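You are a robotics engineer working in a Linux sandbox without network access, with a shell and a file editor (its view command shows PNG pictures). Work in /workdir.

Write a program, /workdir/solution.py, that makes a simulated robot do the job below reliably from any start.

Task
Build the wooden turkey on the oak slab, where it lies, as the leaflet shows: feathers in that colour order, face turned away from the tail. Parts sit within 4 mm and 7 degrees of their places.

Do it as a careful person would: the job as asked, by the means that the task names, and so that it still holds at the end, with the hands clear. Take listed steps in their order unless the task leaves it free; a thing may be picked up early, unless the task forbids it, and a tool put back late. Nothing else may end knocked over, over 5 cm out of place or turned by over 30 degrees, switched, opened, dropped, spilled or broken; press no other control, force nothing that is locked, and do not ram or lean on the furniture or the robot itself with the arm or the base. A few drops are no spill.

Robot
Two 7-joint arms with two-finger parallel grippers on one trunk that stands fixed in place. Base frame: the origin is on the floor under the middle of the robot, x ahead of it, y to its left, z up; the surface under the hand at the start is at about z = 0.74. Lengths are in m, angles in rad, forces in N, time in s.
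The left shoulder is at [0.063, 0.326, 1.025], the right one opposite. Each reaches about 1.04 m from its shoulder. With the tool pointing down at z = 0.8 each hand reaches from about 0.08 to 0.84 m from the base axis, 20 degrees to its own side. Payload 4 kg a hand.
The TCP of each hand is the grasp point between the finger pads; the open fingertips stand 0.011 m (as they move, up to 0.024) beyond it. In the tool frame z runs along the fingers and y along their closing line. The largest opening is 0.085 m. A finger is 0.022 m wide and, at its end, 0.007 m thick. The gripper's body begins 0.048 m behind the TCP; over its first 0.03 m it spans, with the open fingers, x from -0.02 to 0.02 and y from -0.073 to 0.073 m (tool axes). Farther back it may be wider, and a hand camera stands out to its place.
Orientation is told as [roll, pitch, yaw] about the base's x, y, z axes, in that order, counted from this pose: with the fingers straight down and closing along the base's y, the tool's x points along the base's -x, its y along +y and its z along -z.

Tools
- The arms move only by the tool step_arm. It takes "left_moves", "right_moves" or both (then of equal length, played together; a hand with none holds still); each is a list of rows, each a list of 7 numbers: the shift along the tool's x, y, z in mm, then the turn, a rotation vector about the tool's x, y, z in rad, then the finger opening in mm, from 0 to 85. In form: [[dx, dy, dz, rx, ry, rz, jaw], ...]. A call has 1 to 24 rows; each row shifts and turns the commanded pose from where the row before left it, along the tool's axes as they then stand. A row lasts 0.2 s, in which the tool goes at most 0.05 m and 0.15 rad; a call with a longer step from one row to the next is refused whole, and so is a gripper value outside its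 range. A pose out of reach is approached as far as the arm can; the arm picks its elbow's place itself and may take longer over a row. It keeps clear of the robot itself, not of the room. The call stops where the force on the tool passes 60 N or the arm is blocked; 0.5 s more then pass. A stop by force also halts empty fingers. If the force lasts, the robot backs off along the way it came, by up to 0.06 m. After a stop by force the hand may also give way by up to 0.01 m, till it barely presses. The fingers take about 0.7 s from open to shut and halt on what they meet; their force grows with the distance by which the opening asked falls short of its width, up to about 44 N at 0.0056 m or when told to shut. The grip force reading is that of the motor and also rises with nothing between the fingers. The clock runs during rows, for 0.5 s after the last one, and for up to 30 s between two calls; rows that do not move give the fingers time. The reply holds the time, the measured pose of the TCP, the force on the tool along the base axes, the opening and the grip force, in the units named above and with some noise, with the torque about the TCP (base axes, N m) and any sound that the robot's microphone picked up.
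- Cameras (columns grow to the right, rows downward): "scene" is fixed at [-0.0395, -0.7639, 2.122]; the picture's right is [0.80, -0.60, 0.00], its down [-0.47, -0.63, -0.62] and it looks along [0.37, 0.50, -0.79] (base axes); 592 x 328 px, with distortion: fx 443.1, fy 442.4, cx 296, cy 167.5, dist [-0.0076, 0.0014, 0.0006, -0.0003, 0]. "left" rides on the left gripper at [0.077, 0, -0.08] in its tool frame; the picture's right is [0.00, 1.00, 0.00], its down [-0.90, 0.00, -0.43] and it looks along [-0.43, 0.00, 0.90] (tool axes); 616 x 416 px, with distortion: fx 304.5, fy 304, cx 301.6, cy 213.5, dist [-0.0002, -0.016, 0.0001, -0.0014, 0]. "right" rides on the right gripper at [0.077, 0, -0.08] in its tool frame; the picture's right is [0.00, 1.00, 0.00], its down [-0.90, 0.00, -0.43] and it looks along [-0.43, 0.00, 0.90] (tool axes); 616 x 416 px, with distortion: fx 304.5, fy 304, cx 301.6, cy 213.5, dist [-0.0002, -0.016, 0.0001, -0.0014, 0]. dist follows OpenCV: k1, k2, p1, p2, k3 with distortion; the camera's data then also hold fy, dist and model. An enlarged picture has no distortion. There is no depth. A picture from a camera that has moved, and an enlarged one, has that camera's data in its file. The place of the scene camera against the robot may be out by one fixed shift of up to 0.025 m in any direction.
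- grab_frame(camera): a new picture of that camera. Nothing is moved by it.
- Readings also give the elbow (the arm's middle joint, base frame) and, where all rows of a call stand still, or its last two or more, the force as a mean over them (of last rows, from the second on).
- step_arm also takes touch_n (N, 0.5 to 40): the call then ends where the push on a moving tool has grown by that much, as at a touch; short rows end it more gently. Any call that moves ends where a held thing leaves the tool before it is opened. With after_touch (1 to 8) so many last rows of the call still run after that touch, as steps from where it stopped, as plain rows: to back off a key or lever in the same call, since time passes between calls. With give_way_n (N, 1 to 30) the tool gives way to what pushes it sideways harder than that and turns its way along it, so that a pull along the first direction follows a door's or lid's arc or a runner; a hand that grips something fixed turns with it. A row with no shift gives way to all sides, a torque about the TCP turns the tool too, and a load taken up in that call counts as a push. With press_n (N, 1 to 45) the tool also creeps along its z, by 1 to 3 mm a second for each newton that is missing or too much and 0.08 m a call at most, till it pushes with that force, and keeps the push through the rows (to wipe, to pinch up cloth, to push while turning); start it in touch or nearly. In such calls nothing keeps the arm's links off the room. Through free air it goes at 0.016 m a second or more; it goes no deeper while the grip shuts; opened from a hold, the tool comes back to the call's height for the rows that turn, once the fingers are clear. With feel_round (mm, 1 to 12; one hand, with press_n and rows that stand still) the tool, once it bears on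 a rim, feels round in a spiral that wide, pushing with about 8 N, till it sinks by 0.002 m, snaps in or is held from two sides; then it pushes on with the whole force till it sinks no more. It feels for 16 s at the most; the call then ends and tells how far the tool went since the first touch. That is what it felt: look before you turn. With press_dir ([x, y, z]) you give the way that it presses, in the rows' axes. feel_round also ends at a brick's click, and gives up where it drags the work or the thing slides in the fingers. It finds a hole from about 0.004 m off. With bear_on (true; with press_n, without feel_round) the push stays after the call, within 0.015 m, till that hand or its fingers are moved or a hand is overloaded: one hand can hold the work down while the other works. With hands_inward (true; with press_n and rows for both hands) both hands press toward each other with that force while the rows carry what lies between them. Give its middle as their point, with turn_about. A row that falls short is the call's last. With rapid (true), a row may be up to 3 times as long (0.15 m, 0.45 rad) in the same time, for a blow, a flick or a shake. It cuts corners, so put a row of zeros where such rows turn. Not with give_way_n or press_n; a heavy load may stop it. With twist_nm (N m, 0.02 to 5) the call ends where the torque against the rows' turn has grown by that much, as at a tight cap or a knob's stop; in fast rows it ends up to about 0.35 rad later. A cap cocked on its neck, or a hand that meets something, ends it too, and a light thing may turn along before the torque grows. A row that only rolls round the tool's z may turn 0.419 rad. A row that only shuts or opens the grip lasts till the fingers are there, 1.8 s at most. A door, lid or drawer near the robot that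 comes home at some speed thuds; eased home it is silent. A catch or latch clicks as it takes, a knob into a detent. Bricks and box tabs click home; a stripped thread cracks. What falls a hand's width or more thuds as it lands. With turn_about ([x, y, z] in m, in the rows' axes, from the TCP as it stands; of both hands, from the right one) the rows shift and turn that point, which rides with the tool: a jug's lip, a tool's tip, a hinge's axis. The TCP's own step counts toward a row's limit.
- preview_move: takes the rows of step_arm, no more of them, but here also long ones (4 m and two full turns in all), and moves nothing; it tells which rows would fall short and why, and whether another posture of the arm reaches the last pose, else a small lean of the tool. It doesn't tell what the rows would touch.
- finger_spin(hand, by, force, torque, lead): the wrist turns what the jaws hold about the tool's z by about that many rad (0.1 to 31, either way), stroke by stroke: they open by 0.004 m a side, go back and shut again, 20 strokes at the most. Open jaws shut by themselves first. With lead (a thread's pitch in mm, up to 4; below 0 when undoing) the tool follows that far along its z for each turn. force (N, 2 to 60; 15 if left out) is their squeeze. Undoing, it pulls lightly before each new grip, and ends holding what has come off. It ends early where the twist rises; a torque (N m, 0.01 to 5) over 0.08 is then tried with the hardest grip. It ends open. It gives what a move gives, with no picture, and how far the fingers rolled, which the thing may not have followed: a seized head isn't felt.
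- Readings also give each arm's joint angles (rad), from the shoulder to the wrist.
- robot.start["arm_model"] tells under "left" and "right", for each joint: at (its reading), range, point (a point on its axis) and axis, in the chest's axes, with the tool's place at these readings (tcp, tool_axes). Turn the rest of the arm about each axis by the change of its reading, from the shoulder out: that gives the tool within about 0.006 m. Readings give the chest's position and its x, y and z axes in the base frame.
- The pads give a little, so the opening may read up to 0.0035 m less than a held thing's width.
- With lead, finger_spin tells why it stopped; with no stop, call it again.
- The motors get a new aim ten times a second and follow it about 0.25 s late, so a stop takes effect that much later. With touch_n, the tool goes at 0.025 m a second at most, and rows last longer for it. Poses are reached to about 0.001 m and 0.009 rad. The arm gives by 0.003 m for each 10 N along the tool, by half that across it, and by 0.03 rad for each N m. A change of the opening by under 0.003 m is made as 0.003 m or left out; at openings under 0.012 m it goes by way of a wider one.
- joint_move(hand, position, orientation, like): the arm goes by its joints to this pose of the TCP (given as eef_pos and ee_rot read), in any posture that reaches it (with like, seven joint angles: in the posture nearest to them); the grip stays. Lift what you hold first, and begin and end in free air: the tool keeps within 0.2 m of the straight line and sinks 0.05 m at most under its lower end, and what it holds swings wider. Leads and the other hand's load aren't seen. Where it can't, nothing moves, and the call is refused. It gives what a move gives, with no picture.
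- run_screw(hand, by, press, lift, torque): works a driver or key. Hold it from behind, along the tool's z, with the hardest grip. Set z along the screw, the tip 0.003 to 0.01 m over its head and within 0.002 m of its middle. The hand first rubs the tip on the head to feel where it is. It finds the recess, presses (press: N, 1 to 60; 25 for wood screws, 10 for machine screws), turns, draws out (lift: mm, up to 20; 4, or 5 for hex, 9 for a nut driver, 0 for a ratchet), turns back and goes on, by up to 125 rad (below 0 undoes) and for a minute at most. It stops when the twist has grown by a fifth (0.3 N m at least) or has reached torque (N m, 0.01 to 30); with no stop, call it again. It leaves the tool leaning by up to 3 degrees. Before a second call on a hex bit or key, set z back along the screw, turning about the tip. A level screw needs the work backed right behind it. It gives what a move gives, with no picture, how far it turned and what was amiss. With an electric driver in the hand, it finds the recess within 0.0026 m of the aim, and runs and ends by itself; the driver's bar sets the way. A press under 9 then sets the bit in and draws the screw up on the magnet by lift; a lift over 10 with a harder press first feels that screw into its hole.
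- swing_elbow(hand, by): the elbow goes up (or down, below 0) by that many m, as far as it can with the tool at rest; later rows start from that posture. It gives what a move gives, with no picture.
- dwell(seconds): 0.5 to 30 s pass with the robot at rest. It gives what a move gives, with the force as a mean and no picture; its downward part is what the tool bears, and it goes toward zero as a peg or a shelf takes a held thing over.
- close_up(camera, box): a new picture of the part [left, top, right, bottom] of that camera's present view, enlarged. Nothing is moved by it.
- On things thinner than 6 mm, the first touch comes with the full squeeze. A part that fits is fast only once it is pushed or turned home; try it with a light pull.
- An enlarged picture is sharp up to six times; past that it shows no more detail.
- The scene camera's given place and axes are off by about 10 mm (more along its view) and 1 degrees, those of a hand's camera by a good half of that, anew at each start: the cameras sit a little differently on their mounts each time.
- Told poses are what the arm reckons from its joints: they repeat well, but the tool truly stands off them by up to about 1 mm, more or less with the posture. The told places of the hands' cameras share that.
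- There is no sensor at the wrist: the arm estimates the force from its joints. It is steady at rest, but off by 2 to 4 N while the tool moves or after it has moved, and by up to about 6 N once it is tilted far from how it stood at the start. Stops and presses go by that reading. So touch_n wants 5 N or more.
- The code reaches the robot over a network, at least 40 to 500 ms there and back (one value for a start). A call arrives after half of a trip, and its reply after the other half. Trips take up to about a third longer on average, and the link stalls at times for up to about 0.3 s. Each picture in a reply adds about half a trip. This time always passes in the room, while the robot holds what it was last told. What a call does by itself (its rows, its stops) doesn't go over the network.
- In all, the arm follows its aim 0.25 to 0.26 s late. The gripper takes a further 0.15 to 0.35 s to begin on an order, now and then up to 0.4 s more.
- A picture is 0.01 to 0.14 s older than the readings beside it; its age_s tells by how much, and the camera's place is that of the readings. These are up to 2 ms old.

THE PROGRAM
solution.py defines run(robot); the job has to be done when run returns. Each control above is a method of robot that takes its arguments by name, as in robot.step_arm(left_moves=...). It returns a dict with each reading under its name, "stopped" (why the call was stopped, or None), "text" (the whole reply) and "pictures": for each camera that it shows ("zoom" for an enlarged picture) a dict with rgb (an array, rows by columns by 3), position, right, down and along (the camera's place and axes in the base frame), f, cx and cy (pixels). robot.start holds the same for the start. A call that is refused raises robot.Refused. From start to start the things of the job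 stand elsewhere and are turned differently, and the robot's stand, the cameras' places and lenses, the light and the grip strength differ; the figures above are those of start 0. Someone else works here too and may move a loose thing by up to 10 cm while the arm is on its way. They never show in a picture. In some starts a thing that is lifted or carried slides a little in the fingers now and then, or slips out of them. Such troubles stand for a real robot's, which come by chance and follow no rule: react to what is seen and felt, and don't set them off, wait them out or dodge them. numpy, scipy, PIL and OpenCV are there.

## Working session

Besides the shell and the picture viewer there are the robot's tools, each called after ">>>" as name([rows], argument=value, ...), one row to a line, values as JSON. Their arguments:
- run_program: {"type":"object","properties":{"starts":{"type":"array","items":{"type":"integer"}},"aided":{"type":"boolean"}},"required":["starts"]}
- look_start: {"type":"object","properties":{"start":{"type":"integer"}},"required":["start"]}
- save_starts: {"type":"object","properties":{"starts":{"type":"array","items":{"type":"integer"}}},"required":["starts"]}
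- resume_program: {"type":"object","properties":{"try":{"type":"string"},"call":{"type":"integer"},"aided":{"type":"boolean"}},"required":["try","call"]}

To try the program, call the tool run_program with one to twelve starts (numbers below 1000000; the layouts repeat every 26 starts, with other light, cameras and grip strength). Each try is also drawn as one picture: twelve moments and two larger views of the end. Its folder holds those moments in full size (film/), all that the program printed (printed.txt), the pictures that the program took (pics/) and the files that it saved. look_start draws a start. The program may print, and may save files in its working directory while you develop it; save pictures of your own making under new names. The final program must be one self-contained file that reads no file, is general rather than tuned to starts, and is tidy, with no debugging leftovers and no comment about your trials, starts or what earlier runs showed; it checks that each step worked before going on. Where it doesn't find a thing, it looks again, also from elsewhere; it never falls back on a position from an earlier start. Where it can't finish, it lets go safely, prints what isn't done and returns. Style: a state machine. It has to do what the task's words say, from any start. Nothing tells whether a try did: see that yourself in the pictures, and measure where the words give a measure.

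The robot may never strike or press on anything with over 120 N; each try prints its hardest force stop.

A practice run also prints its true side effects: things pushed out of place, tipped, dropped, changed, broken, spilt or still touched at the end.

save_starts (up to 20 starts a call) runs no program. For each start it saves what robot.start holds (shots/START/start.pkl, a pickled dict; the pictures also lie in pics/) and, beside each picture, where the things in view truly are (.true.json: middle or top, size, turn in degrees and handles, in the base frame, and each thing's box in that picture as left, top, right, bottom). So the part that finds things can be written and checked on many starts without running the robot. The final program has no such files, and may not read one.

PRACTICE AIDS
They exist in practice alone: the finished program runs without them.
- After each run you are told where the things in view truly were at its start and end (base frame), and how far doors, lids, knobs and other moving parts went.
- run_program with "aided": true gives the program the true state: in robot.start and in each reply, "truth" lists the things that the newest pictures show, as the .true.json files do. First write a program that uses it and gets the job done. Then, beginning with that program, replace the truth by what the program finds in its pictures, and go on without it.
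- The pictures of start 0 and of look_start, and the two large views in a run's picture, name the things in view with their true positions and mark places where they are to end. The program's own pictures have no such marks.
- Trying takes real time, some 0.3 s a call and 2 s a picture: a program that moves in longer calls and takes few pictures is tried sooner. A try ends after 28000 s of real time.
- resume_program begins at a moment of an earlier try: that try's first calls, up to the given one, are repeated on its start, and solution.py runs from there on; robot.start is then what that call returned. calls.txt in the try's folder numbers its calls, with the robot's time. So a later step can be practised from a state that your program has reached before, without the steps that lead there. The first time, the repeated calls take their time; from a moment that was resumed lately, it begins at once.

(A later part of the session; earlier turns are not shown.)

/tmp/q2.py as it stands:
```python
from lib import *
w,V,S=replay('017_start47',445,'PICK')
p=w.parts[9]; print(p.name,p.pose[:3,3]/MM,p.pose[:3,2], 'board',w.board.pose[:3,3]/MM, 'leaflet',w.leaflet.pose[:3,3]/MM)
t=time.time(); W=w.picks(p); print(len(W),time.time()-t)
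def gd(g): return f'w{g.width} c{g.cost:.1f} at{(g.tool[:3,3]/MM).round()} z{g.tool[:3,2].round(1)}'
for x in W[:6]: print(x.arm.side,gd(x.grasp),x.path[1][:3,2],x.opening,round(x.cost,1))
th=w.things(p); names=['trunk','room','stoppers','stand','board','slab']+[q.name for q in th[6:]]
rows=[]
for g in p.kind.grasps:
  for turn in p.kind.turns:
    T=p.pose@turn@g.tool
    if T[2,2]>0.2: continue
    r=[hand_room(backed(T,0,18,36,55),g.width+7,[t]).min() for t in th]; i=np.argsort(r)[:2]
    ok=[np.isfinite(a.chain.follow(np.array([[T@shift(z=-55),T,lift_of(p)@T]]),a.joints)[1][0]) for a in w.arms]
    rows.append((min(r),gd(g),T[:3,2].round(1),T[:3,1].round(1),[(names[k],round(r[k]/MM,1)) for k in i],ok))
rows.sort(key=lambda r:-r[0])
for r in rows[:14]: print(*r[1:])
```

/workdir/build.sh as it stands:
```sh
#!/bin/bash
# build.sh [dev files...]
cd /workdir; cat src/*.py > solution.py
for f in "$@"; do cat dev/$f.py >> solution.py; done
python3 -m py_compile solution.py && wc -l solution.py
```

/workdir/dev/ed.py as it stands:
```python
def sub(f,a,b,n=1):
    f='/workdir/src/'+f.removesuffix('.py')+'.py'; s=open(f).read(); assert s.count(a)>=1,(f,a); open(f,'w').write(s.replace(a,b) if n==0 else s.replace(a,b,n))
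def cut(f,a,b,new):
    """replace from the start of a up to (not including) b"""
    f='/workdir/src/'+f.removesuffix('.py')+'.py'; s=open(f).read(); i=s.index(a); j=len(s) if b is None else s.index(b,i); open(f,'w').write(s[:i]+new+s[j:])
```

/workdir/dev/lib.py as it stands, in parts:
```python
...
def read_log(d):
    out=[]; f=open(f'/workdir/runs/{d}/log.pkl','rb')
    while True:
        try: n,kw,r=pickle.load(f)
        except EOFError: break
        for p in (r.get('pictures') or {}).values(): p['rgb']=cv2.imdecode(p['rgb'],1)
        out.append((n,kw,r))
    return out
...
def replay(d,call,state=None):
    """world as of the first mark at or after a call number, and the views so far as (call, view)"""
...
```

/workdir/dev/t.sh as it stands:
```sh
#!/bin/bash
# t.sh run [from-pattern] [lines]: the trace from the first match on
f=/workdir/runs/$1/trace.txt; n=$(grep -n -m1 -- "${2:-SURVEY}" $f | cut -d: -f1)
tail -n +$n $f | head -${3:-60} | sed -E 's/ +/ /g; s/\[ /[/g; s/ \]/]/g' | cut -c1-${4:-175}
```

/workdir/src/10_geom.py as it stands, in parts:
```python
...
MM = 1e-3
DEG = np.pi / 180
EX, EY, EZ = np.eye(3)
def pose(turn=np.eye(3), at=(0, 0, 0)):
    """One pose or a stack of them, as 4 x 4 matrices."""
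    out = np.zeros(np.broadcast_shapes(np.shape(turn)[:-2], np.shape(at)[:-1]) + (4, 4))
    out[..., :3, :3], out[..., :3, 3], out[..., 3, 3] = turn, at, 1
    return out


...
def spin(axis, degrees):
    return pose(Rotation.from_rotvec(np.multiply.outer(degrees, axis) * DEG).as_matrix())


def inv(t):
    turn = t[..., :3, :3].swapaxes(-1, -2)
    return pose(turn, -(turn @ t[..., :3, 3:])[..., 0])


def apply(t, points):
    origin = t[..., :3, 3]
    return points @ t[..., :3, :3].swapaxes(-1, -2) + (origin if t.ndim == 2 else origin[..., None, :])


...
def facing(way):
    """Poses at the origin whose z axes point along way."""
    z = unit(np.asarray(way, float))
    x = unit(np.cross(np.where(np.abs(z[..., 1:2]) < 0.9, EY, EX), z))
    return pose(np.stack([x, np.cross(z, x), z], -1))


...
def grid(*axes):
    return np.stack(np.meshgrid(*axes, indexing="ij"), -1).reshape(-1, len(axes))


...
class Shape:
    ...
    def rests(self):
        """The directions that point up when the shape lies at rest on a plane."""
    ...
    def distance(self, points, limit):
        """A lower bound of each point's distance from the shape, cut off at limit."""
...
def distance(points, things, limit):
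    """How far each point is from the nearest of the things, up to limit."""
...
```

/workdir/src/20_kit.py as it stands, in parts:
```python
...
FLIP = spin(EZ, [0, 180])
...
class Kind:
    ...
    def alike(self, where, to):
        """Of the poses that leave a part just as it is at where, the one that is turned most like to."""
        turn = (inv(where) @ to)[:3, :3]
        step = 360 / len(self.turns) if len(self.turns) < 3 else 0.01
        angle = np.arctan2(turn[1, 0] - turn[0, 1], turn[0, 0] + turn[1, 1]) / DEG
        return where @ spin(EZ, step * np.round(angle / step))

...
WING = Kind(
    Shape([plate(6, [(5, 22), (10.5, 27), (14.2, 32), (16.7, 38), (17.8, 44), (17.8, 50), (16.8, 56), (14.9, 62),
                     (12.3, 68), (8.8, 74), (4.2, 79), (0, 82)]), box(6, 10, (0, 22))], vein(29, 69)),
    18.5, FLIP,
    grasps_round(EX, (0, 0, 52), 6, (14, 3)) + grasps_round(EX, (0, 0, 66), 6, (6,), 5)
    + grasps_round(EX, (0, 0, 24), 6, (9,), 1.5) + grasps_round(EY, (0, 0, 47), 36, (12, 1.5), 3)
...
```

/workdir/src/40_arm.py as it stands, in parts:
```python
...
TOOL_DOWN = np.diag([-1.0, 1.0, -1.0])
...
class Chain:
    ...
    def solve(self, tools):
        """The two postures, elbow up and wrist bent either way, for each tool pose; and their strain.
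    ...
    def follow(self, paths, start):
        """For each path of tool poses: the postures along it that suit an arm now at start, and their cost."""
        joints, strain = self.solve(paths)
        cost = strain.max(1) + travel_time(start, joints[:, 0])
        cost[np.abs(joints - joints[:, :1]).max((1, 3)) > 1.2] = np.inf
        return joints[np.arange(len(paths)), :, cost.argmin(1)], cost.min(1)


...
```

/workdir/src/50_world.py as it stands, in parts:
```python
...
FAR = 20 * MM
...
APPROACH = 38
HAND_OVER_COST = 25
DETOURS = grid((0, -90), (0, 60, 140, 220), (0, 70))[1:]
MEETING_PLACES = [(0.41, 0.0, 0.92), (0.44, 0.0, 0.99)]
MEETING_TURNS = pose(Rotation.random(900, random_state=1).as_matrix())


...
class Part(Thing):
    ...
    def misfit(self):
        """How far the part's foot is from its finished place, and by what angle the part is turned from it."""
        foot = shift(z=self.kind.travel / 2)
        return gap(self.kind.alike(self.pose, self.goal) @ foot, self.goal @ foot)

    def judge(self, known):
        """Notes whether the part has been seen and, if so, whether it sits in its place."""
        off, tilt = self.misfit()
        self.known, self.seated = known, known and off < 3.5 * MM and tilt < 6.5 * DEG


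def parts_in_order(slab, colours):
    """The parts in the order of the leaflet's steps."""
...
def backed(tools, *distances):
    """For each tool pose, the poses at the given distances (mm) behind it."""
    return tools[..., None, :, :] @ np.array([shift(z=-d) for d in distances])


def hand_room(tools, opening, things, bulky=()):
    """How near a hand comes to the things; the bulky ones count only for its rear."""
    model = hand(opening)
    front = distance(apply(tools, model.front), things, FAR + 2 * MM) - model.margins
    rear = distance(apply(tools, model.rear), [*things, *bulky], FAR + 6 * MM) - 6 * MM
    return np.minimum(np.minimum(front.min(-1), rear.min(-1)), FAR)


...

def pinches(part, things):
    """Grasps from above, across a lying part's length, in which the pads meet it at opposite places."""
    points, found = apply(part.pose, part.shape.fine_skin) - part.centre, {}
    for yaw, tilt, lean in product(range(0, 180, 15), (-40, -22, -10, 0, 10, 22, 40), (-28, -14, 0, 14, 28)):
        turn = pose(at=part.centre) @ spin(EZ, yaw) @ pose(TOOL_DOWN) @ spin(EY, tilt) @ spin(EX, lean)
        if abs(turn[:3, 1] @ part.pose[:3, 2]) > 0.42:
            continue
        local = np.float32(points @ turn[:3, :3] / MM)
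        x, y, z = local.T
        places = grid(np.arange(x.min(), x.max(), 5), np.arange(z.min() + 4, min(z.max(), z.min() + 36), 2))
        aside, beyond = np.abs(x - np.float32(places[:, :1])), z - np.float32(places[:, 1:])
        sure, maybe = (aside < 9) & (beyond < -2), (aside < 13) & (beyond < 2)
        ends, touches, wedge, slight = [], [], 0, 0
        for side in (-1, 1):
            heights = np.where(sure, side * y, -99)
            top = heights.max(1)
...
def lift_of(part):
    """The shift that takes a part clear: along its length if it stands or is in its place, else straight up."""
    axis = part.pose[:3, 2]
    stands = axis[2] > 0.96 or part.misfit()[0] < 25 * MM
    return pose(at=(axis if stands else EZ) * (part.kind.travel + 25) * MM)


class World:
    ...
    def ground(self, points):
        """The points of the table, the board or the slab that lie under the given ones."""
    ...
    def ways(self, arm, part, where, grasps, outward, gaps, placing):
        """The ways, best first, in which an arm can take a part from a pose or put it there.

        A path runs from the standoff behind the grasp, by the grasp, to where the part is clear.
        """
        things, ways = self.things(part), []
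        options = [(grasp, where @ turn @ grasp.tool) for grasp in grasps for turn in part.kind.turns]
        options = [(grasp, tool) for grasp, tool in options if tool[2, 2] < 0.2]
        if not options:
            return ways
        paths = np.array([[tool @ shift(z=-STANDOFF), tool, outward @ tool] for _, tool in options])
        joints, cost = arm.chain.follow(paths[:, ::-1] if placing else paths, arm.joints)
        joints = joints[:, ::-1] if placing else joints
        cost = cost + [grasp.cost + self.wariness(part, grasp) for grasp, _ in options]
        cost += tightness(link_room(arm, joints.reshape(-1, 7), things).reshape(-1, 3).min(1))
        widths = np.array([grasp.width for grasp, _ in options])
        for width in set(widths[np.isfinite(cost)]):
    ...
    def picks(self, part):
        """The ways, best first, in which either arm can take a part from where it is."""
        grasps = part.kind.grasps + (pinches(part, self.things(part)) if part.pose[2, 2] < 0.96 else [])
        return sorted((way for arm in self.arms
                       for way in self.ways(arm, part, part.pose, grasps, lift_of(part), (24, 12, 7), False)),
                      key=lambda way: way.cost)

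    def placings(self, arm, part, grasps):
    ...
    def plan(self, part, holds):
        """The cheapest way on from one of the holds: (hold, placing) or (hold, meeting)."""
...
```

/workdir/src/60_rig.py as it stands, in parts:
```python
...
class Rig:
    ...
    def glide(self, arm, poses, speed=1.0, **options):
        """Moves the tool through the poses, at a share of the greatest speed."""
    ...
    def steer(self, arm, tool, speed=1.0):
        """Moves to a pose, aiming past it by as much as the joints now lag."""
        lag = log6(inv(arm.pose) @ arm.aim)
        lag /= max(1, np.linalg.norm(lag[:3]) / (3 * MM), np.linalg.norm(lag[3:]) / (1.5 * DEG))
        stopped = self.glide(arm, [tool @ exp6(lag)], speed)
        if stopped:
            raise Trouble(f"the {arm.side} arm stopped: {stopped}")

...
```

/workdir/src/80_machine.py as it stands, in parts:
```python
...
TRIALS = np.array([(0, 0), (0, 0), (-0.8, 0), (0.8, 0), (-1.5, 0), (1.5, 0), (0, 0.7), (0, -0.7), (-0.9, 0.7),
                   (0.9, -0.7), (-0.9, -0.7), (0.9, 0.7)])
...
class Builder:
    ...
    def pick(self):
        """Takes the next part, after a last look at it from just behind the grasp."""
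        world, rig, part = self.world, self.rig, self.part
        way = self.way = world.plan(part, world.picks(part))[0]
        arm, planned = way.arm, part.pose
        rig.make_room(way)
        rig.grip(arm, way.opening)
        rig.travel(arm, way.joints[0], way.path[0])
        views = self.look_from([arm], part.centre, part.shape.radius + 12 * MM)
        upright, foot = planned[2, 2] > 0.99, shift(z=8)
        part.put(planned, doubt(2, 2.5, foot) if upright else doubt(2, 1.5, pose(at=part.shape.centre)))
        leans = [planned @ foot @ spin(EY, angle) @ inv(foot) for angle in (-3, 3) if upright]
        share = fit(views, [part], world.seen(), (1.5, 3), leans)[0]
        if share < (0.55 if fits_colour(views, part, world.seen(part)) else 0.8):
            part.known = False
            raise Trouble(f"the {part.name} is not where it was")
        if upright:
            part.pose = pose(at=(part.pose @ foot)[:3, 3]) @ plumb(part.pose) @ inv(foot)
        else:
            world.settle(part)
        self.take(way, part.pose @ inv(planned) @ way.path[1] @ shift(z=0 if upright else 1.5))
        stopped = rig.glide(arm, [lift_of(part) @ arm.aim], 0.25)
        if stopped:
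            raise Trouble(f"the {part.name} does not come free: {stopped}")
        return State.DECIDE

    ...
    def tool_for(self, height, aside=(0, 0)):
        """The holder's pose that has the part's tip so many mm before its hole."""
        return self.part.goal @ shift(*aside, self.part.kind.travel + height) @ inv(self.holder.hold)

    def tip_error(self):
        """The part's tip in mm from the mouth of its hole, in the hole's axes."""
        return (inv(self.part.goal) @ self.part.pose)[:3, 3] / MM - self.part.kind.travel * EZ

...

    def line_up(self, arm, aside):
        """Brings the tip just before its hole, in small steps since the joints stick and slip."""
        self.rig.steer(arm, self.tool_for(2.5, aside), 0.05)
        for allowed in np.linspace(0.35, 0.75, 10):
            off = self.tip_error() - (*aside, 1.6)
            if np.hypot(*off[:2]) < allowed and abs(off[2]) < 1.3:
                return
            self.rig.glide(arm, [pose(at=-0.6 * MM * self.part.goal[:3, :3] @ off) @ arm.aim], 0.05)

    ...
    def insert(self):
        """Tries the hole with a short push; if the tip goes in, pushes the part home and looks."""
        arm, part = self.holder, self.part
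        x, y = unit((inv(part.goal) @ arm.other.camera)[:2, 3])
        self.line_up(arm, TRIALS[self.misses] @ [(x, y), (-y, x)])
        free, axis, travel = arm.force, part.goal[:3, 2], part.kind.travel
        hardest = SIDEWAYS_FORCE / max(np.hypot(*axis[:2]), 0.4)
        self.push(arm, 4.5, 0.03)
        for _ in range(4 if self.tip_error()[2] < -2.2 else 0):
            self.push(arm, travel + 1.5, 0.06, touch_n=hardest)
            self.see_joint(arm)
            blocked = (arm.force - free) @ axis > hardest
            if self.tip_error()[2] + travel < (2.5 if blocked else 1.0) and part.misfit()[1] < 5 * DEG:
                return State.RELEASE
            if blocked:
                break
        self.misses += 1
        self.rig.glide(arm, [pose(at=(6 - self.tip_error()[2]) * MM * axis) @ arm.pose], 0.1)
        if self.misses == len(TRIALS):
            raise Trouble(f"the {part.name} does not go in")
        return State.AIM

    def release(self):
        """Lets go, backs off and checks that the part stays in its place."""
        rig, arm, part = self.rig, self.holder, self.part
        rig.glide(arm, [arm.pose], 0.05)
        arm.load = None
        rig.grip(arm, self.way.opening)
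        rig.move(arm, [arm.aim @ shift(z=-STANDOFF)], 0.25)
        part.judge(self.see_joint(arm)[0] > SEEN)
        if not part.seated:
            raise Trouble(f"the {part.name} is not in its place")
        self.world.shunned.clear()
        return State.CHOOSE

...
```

```bash
cd /workdir && cat > /tmp/e2.py <<'EOF'
from ed import *
sub('50_world', '''def pinches(part, things):
    """Grasps from above, across a lying part's length, in which the pads meet it at opposite places."""
    points, found = apply(part.pose, part.shape.fine_skin) - part.centre, {}
    for yaw, tilt, lean in product(range(0, 180, 15), (-40, -22, -10, 0, 10, 22, 40), (-28, -14, 0, 14, 28)):
        turn = pose(at=part.centre) @ spin(EZ, yaw) @ pose(TOOL_DOWN) @ spin(EY, tilt) @ spin(EX, lean)
        if abs(turn[:3, 1] @ part.pose[:3, 2]) > 0.42:
            continue
''', '''def pinches(part, things, arms, angles):
    """Grasps across a part's length, from the given yaws, tilts and leans, with the pads at opposite places."""
    points, found = apply(part.pose, part.shape.fine_skin) - part.centre, {}
    turns = spin(EZ, angles[:, 0]) @ pose(TOOL_DOWN) @ spin(EY, angles[:, 1]) @ spin(EX, angles[:, 2])
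    turns = pose(at=part.centre) @ turns
    useful = np.abs(turns[:, :3, 1] @ part.pose[:3, 2]) < 0.42
    tools = backed(turns[useful, None] @ FLIP, 25)[:, :, 0]
    reached = np.any([np.isfinite(arm.chain.solve(tools)[1]).any(-1) for arm in arms], axis=0)
    useful[useful] = (reached & (hand_room(tools, 20, things) > -4 * MM)).any(1)
    for (yaw, tilt, lean), turn in zip(angles[useful], turns[useful]):
''')
sub('50_world', '''        grasps = part.kind.grasps + (pinches(part, self.things(part)) if part.pose[2, 2] < 0.96 else [])
        return sorted((way for arm in self.arms
                       for way in self.ways(arm, part, part.pose, grasps, lift_of(part), (24, 12, 7), False)),
                      key=lambda way: way.cost)
''', '''        def ways(grasps):
            return [way for arm in self.arms
                    for way in self.ways(arm, part, part.pose, grasps, lift_of(part), (24, 12, 7), False)]

        things = self.things(part)
        found = ways(part.kind.grasps + (pinches(part, things, self.arms, STEEP) if part.pose[2, 2] < 0.96 else []))
        if min((way.cost for way in found), default=np.inf) > AWKWARD:
            found += ways(pinches(part, things, self.arms, SLANTED))
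        return sorted(found, key=lambda way: way.cost)
''')
sub('50_world', '''HAND_OVER_COST = 25
''', '''HAND_OVER_COST = 25
AWKWARD = 20
STEEP = grid(range(0, 180, 15), (-40, -22, -10, 0, 10, 22, 40), (-28, -14, 0, 14, 28))
SLANTED = grid(range(5, 180, 10), (-64, -54, -44, -32, -18, 0, 18, 32, 44, 54, 64), range(-40, 41, 10))
''')
EOF
./py /tmp/e2.py; grep -n "def grid" -A5 src/10_geom.py; grep -n "def spin" -A6 src/10_geom.py
cat > dev/cover.py <<'EOF'
"""cover.py part SLABX SLABY [lie]: map of where the part can be picked from at its turn"""
from lib import *
from multiprocessing import Pool
name=sys.argv[1]; w,V,S=replay('017_start47',445,'PICK')
D=pose(at=(float(sys.argv[2])-0.59,float(sys.argv[3])-0.025,0))
for t in (w.board,w.slab,w.leaflet): t.pose=D@t.pose
p=[q for q in w.parts if q.name.endswith(name)][-1]; k=w.parts.index(p)
for q in w.parts[:k]: q.pose=q.goal; q.seated=q.known=True
for q in w.parts[k+1:]: q.known=q.kind is WING; q.pose=D@q.pose
for a,y in zip(w.arms,(0.42,-0.42)):
    T=pose(TOOL_DOWN,(0.4,y,1.03)); a.joints=a.chain.follow(T[None,None],a.joints)[0][0,0]; a.pose=T; a.load=None
xs=eval(os.environ.get('XS','(220,180,150,125,110)')); ys=eval(os.environ.get('YS','range(120,-121,-40)'))
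def one(xy):
    x,y=xy; rng=np.random.default_rng(abs(int(x*1000+y)))
    R=spin(EZ,rng.uniform(0,360))
    if len(sys.argv)>4: R=R@inv(facing(p.shape.rests[rng.integers(min(2,len(p.shape.rests)))] if sys.argv[4]=='flat' else p.shape.rests[rng.integers(len(p.shape.rests))]))
    g=w.ground(apply(w.board.pose,np.array([[x,y,0]])*MM))[0]; T=R@pose(at=-p.shape.centre); T=pose(at=g-apply(T,p.shape.corners)[:,2].min()*EZ)@T; p.pose=T
    if distance(apply(T,p.shape.fine_skin)+MM*EZ,w.things(p),FAR).min()<0: return '  #  '
    P=w.picks(p)
    if not P: return '  X  '
    own=[x for x in P if x.grasp in p.kind.grasps]
    return f'{int(P[0].cost):2d}/'+(f'{int(own[0].cost):2d}' if own else '--')
t=time.time()
with Pool(2) as pool: out=np.array(pool.map(one,[(x,y) for x in xs for y in ys],1)).reshape(len(xs),-1)
print(sys.argv[1:],round(time.time()-t),'s'); print('     ',' '.join(f'{y:5d}' for y in ys))
for x,row in zip(xs,out): print(f'{x:5d}',' '.join(row))
EOF
cd dev; ../py cover.py pumpkin 0.59 0.025; ../py cover.py hat 0.64 0.125
```

```text
83:def grid(*axes):
84-    return np.stack(np.meshgrid(*axes, indexing="ij"), -1).reshape(-1, len(axes))
85-
86-
87-SIGHTS = all_ways(300)
88-
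20:def spin(axis, degrees):
21-    return pose(Rotation.from_rotvec(np.multiply.outer(degrees, axis) * DEG).as_matrix())
22-
23-
24-def inv(t):
25-    turn = t[..., :3, :3].swapaxes(-1, -2)
26-    return pose(turn, -(turn @ t[..., :3, 3:])[..., 0])
['pumpkin', '0.59', '0.025'] 111 s
        120    80    40     0   -40   -80  -120
  220   #     #     #     #     #     #     #  
  180  3/ 3  3/ 3  3/ 3  3/ 3  3/ 3  3/ 3  3/ 3
  150  2/ 2  3/ 3  3/ 3  4/ 4  4/ 4  3/ 3  3/ 3
  125  2/ 2  2/ 2  3/ 3  5/ 5  7/ 7  3/ 3  2/ 2
  110  4/ 4  5/ 5  9/ 9 10/--  9/ 9  6/ 6  3/ 3
['hat', '0.64', '0.125'] 79 s
        120    80    40     0   -40   -80  -120
  220   #     #     #     #     #     #     #  
  180  2/ 2  3/ 3  3/ 3  3/ 3  4/ 4  4/ 4  4/ 4
  150  2/ 2  3/ 3  3/ 3  4/ 4  4/ 4  4/ 4  4/ 4
  125  2/ 2  2/ 2  5/ 5  5/ 5 10/10  5/ 5  4/ 4
  110  3/ 3  5/ 5  8/ 8 16/-- 17/-- 10/10  4/ 4
```

```bash
cd /workdir/dev && ../py /tmp/q2.py | head -8; XS="(122,118,114,108)" YS="range(30,-51,-10)" ../py cover.py pumpkin 0.59 0.025;  XS="(122,114,108)" YS="range(20,-61,-20)" ../py cover.py pumpkin 0.64 0.125
```

```text
pumpkin [712.4    7.2  747.31] [-0.01  0.    1.  ] board [590.74  25.02 747.22] leaflet [890.27   3.96 870.14]
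186 60.91973400115967
left w39 c4.7 at[-0.  0. 31.] z[ 0. -0. -1.] [ 0.01 -0.01 -1.  ] 63 8.7
left w39 c4.7 at[-0.  0. 31.] z[ 0. -0. -1.] [ 0.01 -0.01 -1.  ] 63 8.7
left w39 c5.0 at[-0.  1. 31.] z[ 0. -0. -1.] [ 0.01 -0.01 -1.  ] 63 8.8
left w39 c5.0 at[-0.  1. 31.] z[ 0. -0. -1.] [ 0.01 -0.   -1.  ] 63 8.9
left w39 c4.7 at[-0.  0. 31.] z[ 0. -0. -1.] [ 0.01 -0.01 -1.  ] 63 9.1
left w39 c4.7 at[-0.  0. 31.] z[ 0. -0. -1.] [ 0.01 -0.01 -1.  ] 63 9.1
['pumpkin', '0.59', '0.025'] 240 s
         30    20    10     0   -10   -20   -30   -40   -50
  122  3/ 3  3/ 3  4/ 4  4/ 4 14/14 13/13  9/ 9  8/ 8  3/ 3
  118  3/ 3  3/ 3  5/ 5  4/ 4  5/ 5 10/-- 16/16  4/ 4  3/ 3
  114  7/ 7 10/10  9/ 9 12/12 12/12 10/10  9/ 9  6/ 6  5/ 5
  108  8/-- 10/-- 11/-- 12/-- 11/-- 11/--  9/--  9/-- 11/11
['pumpkin', '0.64', '0.125'] 141 s
         20     0   -20   -40   -60
  122 10/20 10/-- 15/15 12/12 13/13
  114 10/10 16/-- 11/-- 11/-- 17/17
  108 10/-- 15/-- 16/-- 15/-- 15/--
```

```bash
cd /workdir/dev && (XS="(190,150,115,60,0,-60,-125)" YS="(150,110,60,0,-60,-110,-150,-230)" timeout 570 ../py cover.py head 0.59 0.025 flat)
```

```text
['head', '0.59', '0.025', 'flat'] 60 s
        150   110    60     0   -60  -110  -150  -230
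  190  8/10  8/12  7/--  9/14 10/11   #    7/13   #  
  150  7/10  7/ 8  7/12  8/13  8/--  9/13  6/11   #  
  115  6/10 10/10   #     #   14/-- 10/12  6/11   #  
   60   #     #     #     #     #     #   11/13   #  
    0   #   10/15   X     #     #     #     #     #  
  -60   #     #   11/17   #     #     #     #     #  
 -125   #     #     #     #     #     #     #   10/--
```

```bash
cd /workdir/dev && (XS="(190,150,115,60,0,-60,-125)" YS="(150,110,60,0,-60,-110,-150)" timeout 570 ../py cover.py hat 0.59 0.025 any)
```

```text
(no output)
```

```bash
cd /workdir && cat > /tmp/e3.py <<'EOF'
from ed import *
sub('50_world', '''        options = [(grasp, where @ turn @ grasp.tool) for grasp in grasps for turn in part.kind.turns]
''', '''        options = [(grasp, where @ turn @ grasp.tool) for grasp in grasps
                   for turn in part.kind.turns[:None if placing or grasp in part.kind.grasps else 2]]
''')
EOF
./py /tmp/e3.py; cd dev; XS="(122,108)" YS="range(20,-61,-20)" ../py cover.py pumpkin 0.64 0.125;  (XS="(190,150,115,0,-60,-130)" YS="(150,110,60,0,-60,-110,-150)" timeout 400 ../py cover.py hat 0.59 0.025 any)
```

```text
['pumpkin', '0.64', '0.125'] 77 s
         20     0   -20   -40   -60
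  122 10/20 10/-- 15/15 12/12 13/13
  108 11/-- 15/-- 16/-- 15/-- 19/--
['hat', '0.59', '0.025', 'any'] 178 s
        150   110    60     0   -60  -110  -150
  190  7/ 7  2/ 2  2/ 2  3/ 3  5/--  7/--  6/--
  150  7/ 8  2/ 2  5/--  7/--  8/--  8/--  2/ 2
  115  1/ 1  2/ 2  6/--  8/-- 10/--  7/--  6/ 8
    0 13/-- 14/--   #     #     #   14/--  8/--
  -60   #     #   11/-- 23/--   #     #     #  
 -130  2/ 2  7/--  4/--  9/13  3/ 3  7/--  7/ 9
```

```bash
cd /workdir && cat > /tmp/e4.py <<'EOF'
from ed import *
sub('80_machine', '''        way = self.way = world.plan(part, world.picks(part))[0]
''', '''        holds = world.picks(part)
        part.known = bool(holds)
        way = self.way = world.plan(part, holds)[0]
''')
sub('80_machine', '''        """Lets go, backs off and checks that the part stays in its place."""
        rig, arm, part = self.rig, self.holder, self.part
        rig.glide(arm, [arm.pose], 0.05)
''', '''        """Sets a leaning host upright, lets go, backs off and checks that the part stays in its place."""
        rig, arm, part, host = self.rig, self.holder, self.part, self.part.host
        rig.glide(arm, [arm.pose], 0.05)
        if host is not self.world.slab and host.misfit()[1] > 1.2 * DEG:
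            rig.steer(arm, pose(at=(host.goal @ part.seat - part.goal)[:3, 3] * (1, 1, 0)) @ arm.pose, 0.03)
            host.pose = host.goal
            part.pose = part.goal
''')
sub('50_world', '''        self.known, self.seated = known, known and off < 3.5 * MM and tilt < 6.5 * DEG
''', '''        self.known, self.seated = known, known and off < 3.5 * MM and tilt < 6.5 * DEG
        if self.seated:
            self.pose = self.kind.alike(self.pose, self.goal)
''')
EOF
./py /tmp/e4.py; cat dev/ref.py; cd dev; ../py ref.py 017_start74 017_start50 017_start58 017_start71 017_start54 | cut -c1-220
```

```text
from lib import *
for d in sys.argv[1:]:
    L=[x for x in read_log(d) if x[0]!='mark']; last=None
    for k,(n,kw,r) in enumerate(L):
        if 'refused' in r:
            s=kw['hand']; o='left' if s=='right' else 'right'
            print(d,k,s,'from',np.array(last[s+'_joint angles']),'to',np.array(kw['like']),'tcp',np.array(last[s+'_eef_pos']),np.array(kw['position']),'other',np.array(last[o+'_eef_pos']))
        elif 'left_eef_pos' in r: last=r
017_start74 347 left from [ 0.53  0.23 -0.07  1.78 -0.17  0.76  0.86] to [ 0.25  0.36  0.    1.69  2.55 -1.05  0.04] tcp [0.45 0.02 1.02] [0.47 0.07 1.01] other [ 0.44 -0.07  0.96]
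017_start74 348 left from [ 0.53  0.23 -0.07  1.78 -0.17  0.76  0.86] to [ 0.39  0.29 -0.04  1.73  1.19 -0.14  0.45] tcp [0.45 0.02 1.02] [0.67 0.01 1.17] other [ 0.44 -0.07  0.96]
017_start74 351 left from [ 0.33  0.29 -0.12  1.72  1.18 -0.12  0.47] to [ 0.25  0.36  0.    1.69  2.55 -1.05  0.04] tcp [0.67 0.01 1.17] [0.47 0.07 1.01] other [ 0.44 -0.07  0.96]
017_start74 352 left from [ 0.33  0.29 -0.12  1.72  1.18 -0.12  0.47] to [ 0.29  0.33 -0.06  1.7   1.87 -0.58  0.25] tcp [0.67 0.01 1.17] [ 0.59 -0.03  1.13] other [ 0.44 -0.07  0.96]
017_start74 354 left from [ 0.33  0.29 -0.12  1.72  1.18 -0.12  0.47] to [ 0.25  0.44  0.    1.78  2.48 -0.91  0.15] tcp [0.67 0.01 1.17] [0.47 0.07 0.95] other [ 0.44 -0.07  0.96]
017_start74 515 left from [ 0.15 -0.07 -0.03  2.35  2.04 -0.87  0.25] to [0.76 0.67 0.   0.98 0.21 1.69 0.81] tcp [0.31 0.07 1.03] [0.48 0.02 1.04] other [ 0.4  -0.42  1.03]
017_start74 516 left from [ 0.15 -0.07 -0.03  2.35  2.04 -0.87  0.25] to [ 0.46  0.3  -0.02  1.66  1.12  0.41  0.53] tcp [0.31 0.07 1.03] [0.69 0.13 1.15] other [ 0.4  -0.42  1.03]
017_start74 518 left from [ 0.23  0.11 -0.1   2.01  1.56 -0.23  0.42] to [ 0.46  0.3  -0.02  1.66  1.12  0.41  0.53] tcp [0.58 0.08 1.12] [0.69 0.13 1.15] other [ 0.4  -0.42  1.03]
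017_start74 520 left from [ 0.23  0.11 -0.1   2.01  1.56 -0.23  0.42] to [0.78 0.7  0.   0.88 0.2  1.75 0.81] tcp [0.58 0.08 1.12] [0.48 0.   1.04] other [ 0.4  -0.42  1.03]
017_start74 521 left from [ 0.23  0.11 -0.1   2.01  1.56 -0.23  0.42] to [ 0.51  0.41 -0.05  1.44  0.88  0.76  0.61] tcp [0.58 0.08 1.12] [0.7  0.13 1.13] other [ 0.4  -0.42  1.03]
017_start50 413 right from [-0.19  0.53 -0.04  1.88 -1.16  1.51 -0.35] to [ 0.47  0.43  0.    1.58  2.57 -0.97 -0.18] tcp [ 0.44 -0.1   1.06] [0.47 0.03 1.01] other [0.4  0.42 1.03]
017_start50 415 right from [ 0.16  0.48  0.02  1.73  0.66  0.27 -0.22] to [ 0.47  0.43  0.    1.58  2.57 -0.97 -0.18] tcp [ 0.71 -0.28  0.98] [0.47 0.03 1.01] other [0.4  0.42 1.03]
017_start50 416 right from [ 0.16  0.48  0.02  1.73  0.66  0.27 -0.22] to [ 0.31  0.45  0.01  1.65  1.62 -0.35 -0.2 ] tcp [ 0.71 -0.28  0.98] [ 0.7  -0.02  1.09] other [0.4  0.42 1.03]
017_start50 418 right from [ 0.16  0.48  0.02  1.73  0.66  0.27 -0.22] to [ 0.46  0.42  0.    1.58  2.57 -0.97 -0.18] tcp [ 0.71 -0.28  0.98] [0.47 0.03 1.01] other [0.4  0.42 1.03]
017_start50 419 right from [ 0.16  0.48  0.02  1.73  0.66  0.27 -0.22] to [ 0.31  0.45  0.01  1.65  1.61 -0.35 -0.2 ] tcp [ 0.71 -0.28  0.98] [ 0.7  -0.02  1.09] other [0.4  0.42 1.03]
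017_start50 570 left from [ 0.    0.33 -0.01  2.27 -1.68  1.67  0.58] to [ 0.94  0.54  0.    2.28 -0.96 -1.39  0.27] tcp [0.37 0.02 1.2 ] [0.56 0.07 1.09] other [ 0.43 -0.07  1.02]
017_start50 572 left from [ 0.46  0.43 -0.02  2.28 -1.35  0.14  0.46] to [ 0.94  0.54  0.    2.28 -0.96 -1.39  0.27] tcp [0.42 0.09 0.84] [0.56 0.07 1.09] other [ 0.43 -0.07  1.02]
017_start58 142 right from [ 0.26  0.57 -0.05  2.3   0.23  1.5   2.27] to [ 0.05  0.61  0.    1.29 -0.75  1.88  2.9 ] tcp [ 0.1  -0.39  0.97] [ 0.43 -0.11  1.09] other [0.43 0.03 0.96]
017_start58 388 right from [ 0.53  0.24 -0.41  1.8   0.53  0.81 -0.27] to [ 0.56  0.75  0.    1.42  2.51 -0.78 -0.16] tcp [ 0.43 -0.02  1.02] [0.52 0.11 0.89] other [0.4  0.42 1.03]
017_start58 389 right from [ 0.53  0.24 -0.41  1.8   0.53  0.81 -0.27] to [ 0.55  0.49 -0.2   1.61  1.52  0.02 -0.22] tcp [ 0.43 -0.02  1.02] [0.61 0.15 1.08] other [0.4  0.42 1.03]
017_start58 392 right from [ 0.55  0.49 -0.2   1.61  1.43  0.02 -0.13] to [ 0.56  0.75  0.    1.42  2.51 -0.78 -0.16] tcp [0.61 0.15 1.08] [0.52 0.11 0.89] other [0.4  0.42 1.03]
017_start58 393 right from [ 0.55  0.49 -0.2   1.61  1.43  0.02 -0.13] to [ 0.56  0.62 -0.1   1.52  1.97 -0.38 -0.15] tcp [0.61 0.15 1.08] [0.58 0.19 1.01] other [0.4  0.42 1.03]
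017_start58 548 left from [-0.24  0.52 -0.51  1.96 -1.1   0.83  0.61] to [ 0.63  0.37  0.    2.11 -1.11 -0.61  0.68] tcp [0.45 0.02 1.  ] [0.61 0.12 1.02] other [ 0.46 -0.07  0.98]
017_start71 323 right from [ 0.72  0.24 -0.02  1.97  0.67  0.72  0.16] to [ 0.35  0.39  0.    1.63  2.55 -1.02 -0.06] tcp [ 0.47 -0.13  0.98] [ 0.47 -0.02  1.01] other [0.63 0.18 0.91]
017_start71 324 right from [ 0.72  0.24 -0.02  1.97  0.67  0.72  0.16] to [ 0.53  0.32 -0.01  1.8   1.61 -0.15  0.05] tcp [ 0.47 -0.13  0.98] [0.6  0.05 1.1 ] other [0.63 0.18 0.91]
017_start71 327 right from [ 0.53  0.32 -0.02  1.8   1.61 -0.14  0.05] to [ 0.35  0.39  0.    1.63  2.55 -1.02 -0.06] tcp [0.6  0.05 1.1 ] [ 0.47 -0.02  1.01] other [0.63 0.18 0.91]
017_start54 500 left from [ 0.38  0.32 -0.12  2.16 -0.97  0.41  1.48] to [ 0.72  0.31  0.    2.2  -0.83 -1.1   0.47] tcp [0.4  0.02 0.92] [0.61 0.12 1.17] other [ 0.43 -0.08  0.93]
017_start54 501 left from [ 0.38  0.32 -0.12  2.16 -0.97  0.41  1.48] to [ 0.55  0.31 -0.06  2.18 -0.9  -0.35  0.97] tcp [0.4  0.02 0.92] [0.56 0.08 0.98] other [ 0.43 -0.08  0.93]
```

```bash
cd /workdir && cat dev/mkrestore.py; for s in 70 47 50 54; do grep "DECIDE hat" runs/017_start$s/trace.txt; done; cd dev && python3 mkrestore.py 017_start70 708 DECIDE && cd .. && ./build.sh log restore trace
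```

```text
"""mkrestore.py run call [STATE]: writes dev/restore.py, which puts back the machine's state at the last mark of that call"""
from lib import *
import base64,zlib,inspect
d,call=sys.argv[1],int(sys.argv[2]); f=open(f'/workdir/runs/{d}/log.pkl','rb'); k=0; last=None
while True:
    try: n,kw,r=pickle.load(f)
    except EOFError: break
    if n=='start':
        st={x:y for x,y in r.items() if x not in('truth','text')}; last=st
        st['pictures']={c:dict(p,rgb=cv2.imdecode(p['rgb'],1).shape) for c,p in r['pictures'].items()}
    elif n=='mark':
        if k==call and (len(sys.argv)<4 or kw[0] in(sys.argv[3],'end') or 'S' not in globals()): S=r
    else:
        k+=1
        if k>call: break
        if 'left_eef_pos' in r: last={x:y for x,y in r.items() if x.startswith(('left_','right_'))}
blob=base64.b64encode(zlib.compress(pickle.dumps((st,last,S)))).decode()
src=open('/workdir/dev/lib.py').read(); src=src[src.index('def restore('):src.index('def replay(')]
open('/workdir/dev/restore.py','w').write(f'''

import base64,zlib
_ST,_LAST,_S=_pk.loads(zlib.decompress(base64.b64decode({blob!r})))
for _p in _ST['pictures'].values(): _p['rgb']=np.zeros(_p['rgb'],np.uint8)
START0=_ST; FIRST={sys.argv[3] if len(sys.argv)>3 else 'CHOOSE'!r}
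{src}
def RESTORE(b):
    restore(b.world,_S); b.part=None if _S['part'] is None else b.world.parts[_S['part']]
    for a in b.world.arms: a.read(_LAST)
''')
[708|1233s] DECIDE hat
[651|1300s] DECIDE hat
[611|1365s] DECIDE hat
[541|976s] DECIDE hat
2411 solution.py
```

>>> resume_program(try="017_start70", call=708, aided=true)

```text
start 70: the program ran to its end; ended at 1309 s after 38 calls; force stops 0; side effects: none; picture: runs/018_start70/film.png
truly, at the start (base frame, m): tail holder middle [0.75, -0.185, 0.807], turned -90.0 degrees; red feather middle [0.533, 0.365, 0.804], turned -90.0 degrees; orange feather middle [0.653, 0.245, 0.804], turned -90.0 degrees; yellow feather middle [0.533, 0.305, 0.804], turned -90.0 degrees; green feather middle [0.653, 0.365, 0.804], turned -90.0 degrees; yellow feather middle [0.653, 0.425, 0.804], turned -90.0 degrees; orange feather middle [0.533, 0.245, 0.804], turned -90.0 degrees; red feather middle [0.653, 0.305, 0.804], turned -90.0 degrees; turkey body middle [0.708, -0.348, 0.788], turned -75.0 degrees; turkey wing middle [0.645, -0.16, 0.789], turned -90.0 degrees; turkey wing middle [0.645, -0.225, 0.789], turned -90.0 degrees; turkey head middle [0.735, -0.056, 0.758], turned -170.0 degrees; turkey hat middle [0.771, 0.12, 0.762], turned -104.0 degrees; wooden pumpkin middle [0.708, 0.021, 0.768], turned 2.0 degrees; oak slab middle [0.59, 0.075, 0.771], turned -90.0 degrees; turkey board middle [0.635, 0.075, 0.753], turned -90.0 degrees
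truly, at the end (base frame, m): tail holder middle [0.631, 0.076, 0.821], turned -90.0 degrees; red feather middle [0.631, -0.009, 0.866], turned 90.0 degrees; orange feather middle [0.63, 0.139, 0.892], turned -90.0 degrees; yellow feather middle [0.631, 0.041, 0.91], turned -90.0 degrees; green feather middle [0.629, 0.076, 0.916], turned -90.0 degrees; yellow feather middle [0.63, 0.11, 0.91], turned -90.0 degrees; orange feather middle [0.633, 0.012, 0.892], turned -90.0 degrees; red feather middle [0.629, 0.16, 0.866], turned -90.0 degrees; turkey body middle [0.569, 0.076, 0.811], turned 90.0 degrees; turkey wing middle [0.569, 0.135, 0.842], turned -90.0 degrees; turkey wing middle [0.569, 0.017, 0.842], turned -90.0 degrees; turkey head middle [0.561, 0.076, 0.882], turned -90.0 degrees; turkey hat middle [0.566, 0.076, 0.927], turned -92.0 degrees; wooden pumpkin middle [0.563, 0.001, 0.8], turned -20.0 degrees
seated 14 sim 1309 calls 38 wall 134 cpu 34
```

```bash
cd /workdir && dev/t.sh 018_start70 INSERT 20; cat > /tmp/q4.py <<'EOF'
from lib import *
k=0
for n,kw,r in read_log(sys.argv[1]):
    if n=='mark':
        if kw[0].isupper(): print(kw[0])
        continue
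    k+=1
    if k<22: continue
    T={t['name']:t for t in r.get('truth') or []}
    print(k-1,n,[np.array(v[-1]) for x,v in kw.items() if 'moves' in x],np.array(r.get(sys.argv[2]+'_eef_pos',[0]))*1000,r.get(sys.argv[2]+'_force'),[(T[x]['centre'],T[x]['tilt']) for x in('turkey hat',) if x in T])
EOF
cd dev; ../py /tmp/q4.py 018_start70 left | cut -c1-200
```

```text
[13|1265s] INSERT hat
 before push: tip [0.27 -0.45 1.31]
 push 4.5 None tip [-0.13 -0.53 -4.38] F [-0.5 0.1 0.12]
 push 13.5 None tip [-0.09 -1.09 -11.78] F [-0.38 1.11 2.82]
 hold [0.9200020525149191, 0.8570276713288113] 0.94 moved(tool axes) [0.12 -0.04 0.49 0.3 -0.99 -0.06]
 joint[25] [0.92 0.86] tip [0.26 -0.23 -11.7] rot [0.05 -1.05 -0.] part [0.48 0.4 -0.42 0.7 -0.75 -0.] host [0.04 0.08 -0.5]
[25|1282s] RELEASE hat
 joint[31] [0.92 0.89] tip [0.01 -0.18 -11.85] rot [0.39 -0.2 -0.] part [-0.82 -0.82 0.91 0.6 -2.11 -0.] host [1.62 -0.39 0.8]
[31|1291s] CHOOSE hat
[31|1291s] INSPECT None
 park right
 park left
 park right
SURVEY
DECIDE
CARRY
AIM
INSERT
21 step_arm [array([ 0.28, -0.24,  0.31, -0.  , -0.  ,  0.  ,  0.  ])] [561.1  70.  958.2] [1.0, 0.4, -1.1] [([0.566, 0.076, 0.94], 3)]
22 step_arm [array([ 0.15,  0.  ,  0.56, -0.  , -0.  ,  0.  ,  0.  ])] [561.   69.9 952.5] [0.5, 0.5, -1.0] [([0.566, 0.076, 0.934], 3)]
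23 step_arm [array([ 0.3,  0. ,  1.1, -0. , -0. ,  0. ,  0. ])] [561.3  69.4 945.1] [0.5, 1.5, 1.7] [([0.566, 0.075, 0.927], 3)]
24 close_up [] [0] None [([0.566, 0.075, 0.927], 3)]
25 close_up [] [0] None [([0.566, 0.075, 0.927], 3)]
RELEASE
26 step_arm [array([ 0.32, -0.23, -0.45,  0.  ,  0.  , -0.  ,  0.  ])] [561.4  68.1 945. ] [0.6, 2.2, -0.3] [([0.566, 0.074, 0.927], 3)]
27 step_arm [array([-0.62, -0.17,  0.19, -0.  , -0.  ,  0.  ,  0.  ])] [561.9  69.3 945.2] [1.2, 1.8, -0.7] [([0.567, 0.075, 0.927], 3)]
28 step_arm [array([ 0.,  0.,  0.,  0., -0.,  0., 42.])] [561.9  69.2 945.2] [1.3, 1.9, -1.1] [([0.566, 0.076, 0.927], 2)]
29 step_arm [array([-0. , -0. , -5.5,  0. , -0. ,  0. , 42. ])] [552.4  56.  997.2] [1.7, 0.8, -0.5] [([0.566, 0.076, 0.927], 2)]
30 close_up [] [0] None [([0.566, 0.076, 0.927], 2)]
31 close_up [] [0] None [([0.566, 0.076, 0.927], 2)]
CHOOSE
INSPECT
32 step_arm [array([-17.02,  11.87,  -3.45,  -0.03,  -0.  ,   0.02,  37.  ])] [552.5  56.4 997.5] [1.3, 0.4, -0.5] [([0.566, 0.076, 0.927], 2)]
33 step_arm [array([ 6.57, -3.81, -4.06,  0.02, -0.02,  0.06, 42.  ])] [ 428.8  104.7 1029. ] [0.8, 2.3, -1.6] [([0.566, 0.076, 0.927], 2)]
34 close_up [] [0] None [([0.566, 0.076, 0.927], 2)]
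35 step_arm [array([ 2.81, -2.45, -0.97, -0.01,  0.01, -0.06, 42.  ])] [ 464.2   42.7 1057.4] [-0.3, 1.2, -0.8] [([0.566, 0.076, 0.927], 2)]
36 close_up [] [0] None [([0.566, 0.076, 0.927], 2)]
37 step_arm [array([-14.94,   3.03,  -0.17,  -0.02,   0.02,  -0.06,  42.  ])] [ 399.6  418.8 1029.6] [1.9, 0.2, -1.5] [([0.566, 0.076, 0.927], 2)]
38 step_arm [array([ 0., -0.,  0.,  0.,  0., -0., 37.])] [ 400.   418.4 1029.5] [1.7, 0.2, -1.4] [([0.566, 0.076, 0.927], 2)]
```

```bash
cd /workdir && cat > /tmp/e5.py <<'EOF'
from ed import *
sub('80_machine', '''            rig.steer(arm, pose(at=(host.goal @ part.seat - part.goal)[:3, 3] * (1, 1, 0)) @ arm.pose, 0.03)
            host.pose = host.goal
            part.pose = part.goal
''', '''            host.pose = host.goal
            self.creep(arm, self.tip_error() * EZ)
''')
sub('80_machine', '''    def line_up(self, arm, aside):
        """Brings the tip just before its hole, in small steps since the joints stick and slip."""
        self.rig.steer(arm, self.tool_for(2.5, aside), 0.05)
        for allowed in np.linspace(0.35, 0.75, 10):
            off = self.tip_error() - (*aside, 1.6)
''', '''    def creep(self, arm, place):
        """Brings the tip to a place near its hole, in small steps since the joints stick and slip."""
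        for allowed in np.linspace(0.35, 0.75, 10):
            off = self.tip_error() - place
''')
sub('80_machine', '''        self.line_up(arm, TRIALS[self.misses] @ [(x, y), (-y, x)])
''', '''        aside = TRIALS[self.misses] @ [(x, y), (-y, x)]
        self.rig.steer(arm, self.tool_for(2.5, aside), 0.05)
        self.creep(arm, (*aside, 1.6))
''')
EOF
./py /tmp/e5.py; ./build.sh log restore trace
```

```text
2411 solution.py
```

>>> resume_program(try="017_start70", call=708, aided=true)

```text
start 70: the program ran to its end; ended at 1307 s after 39 calls; force stops 0; side effects: none; picture: runs/019_start70/film.png
truly, at the start (base frame, m): tail holder middle [0.75, -0.185, 0.807], turned -90.0 degrees; red feather middle [0.533, 0.365, 0.804], turned -90.0 degrees; orange feather middle [0.653, 0.245, 0.804], turned -90.0 degrees; yellow feather middle [0.533, 0.305, 0.804], turned -90.0 degrees; green feather middle [0.653, 0.365, 0.804], turned -90.0 degrees; yellow feather middle [0.653, 0.425, 0.804], turned -90.0 degrees; orange feather middle [0.533, 0.245, 0.804], turned -90.0 degrees; red feather middle [0.653, 0.305, 0.804], turned -90.0 degrees; turkey body middle [0.708, -0.348, 0.788], turned -75.0 degrees; turkey wing middle [0.645, -0.16, 0.789], turned -90.0 degrees; turkey wing middle [0.645, -0.225, 0.789], turned -90.0 degrees; turkey head middle [0.735, -0.056, 0.758], turned -170.0 degrees; turkey hat middle [0.771, 0.12, 0.762], turned -104.0 degrees; wooden pumpkin middle [0.708, 0.021, 0.768], turned 2.0 degrees; oak slab middle [0.59, 0.075, 0.771], turned -90.0 degrees; turkey board middle [0.635, 0.075, 0.753], turned -90.0 degrees
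truly, at the end (base frame, m): tail holder middle [0.631, 0.076, 0.821], turned -90.0 degrees; red feather middle [0.631, -0.009, 0.866], turned 90.0 degrees; orange feather middle [0.63, 0.139, 0.892], turned -90.0 degrees; yellow feather middle [0.631, 0.041, 0.91], turned -90.0 degrees; green feather middle [0.629, 0.076, 0.916], turned -90.0 degrees; yellow feather middle [0.63, 0.11, 0.91], turned -90.0 degrees; orange feather middle [0.633, 0.012, 0.892], turned -90.0 degrees; red feather middle [0.629, 0.16, 0.866], turned -90.0 degrees; turkey body middle [0.569, 0.076, 0.811], turned 90.0 degrees; turkey wing middle [0.569, 0.135, 0.842], turned -90.0 degrees; turkey wing middle [0.569, 0.017, 0.842], turned -90.0 degrees; turkey head middle [0.561, 0.076, 0.882], turned -90.0 degrees; turkey hat middle [0.566, 0.077, 0.927], turned -92.0 degrees; wooden pumpkin middle [0.563, 0.001, 0.8], turned -20.0 degrees
seated 14 sim 1307 calls 39 wall 119 cpu 29
```

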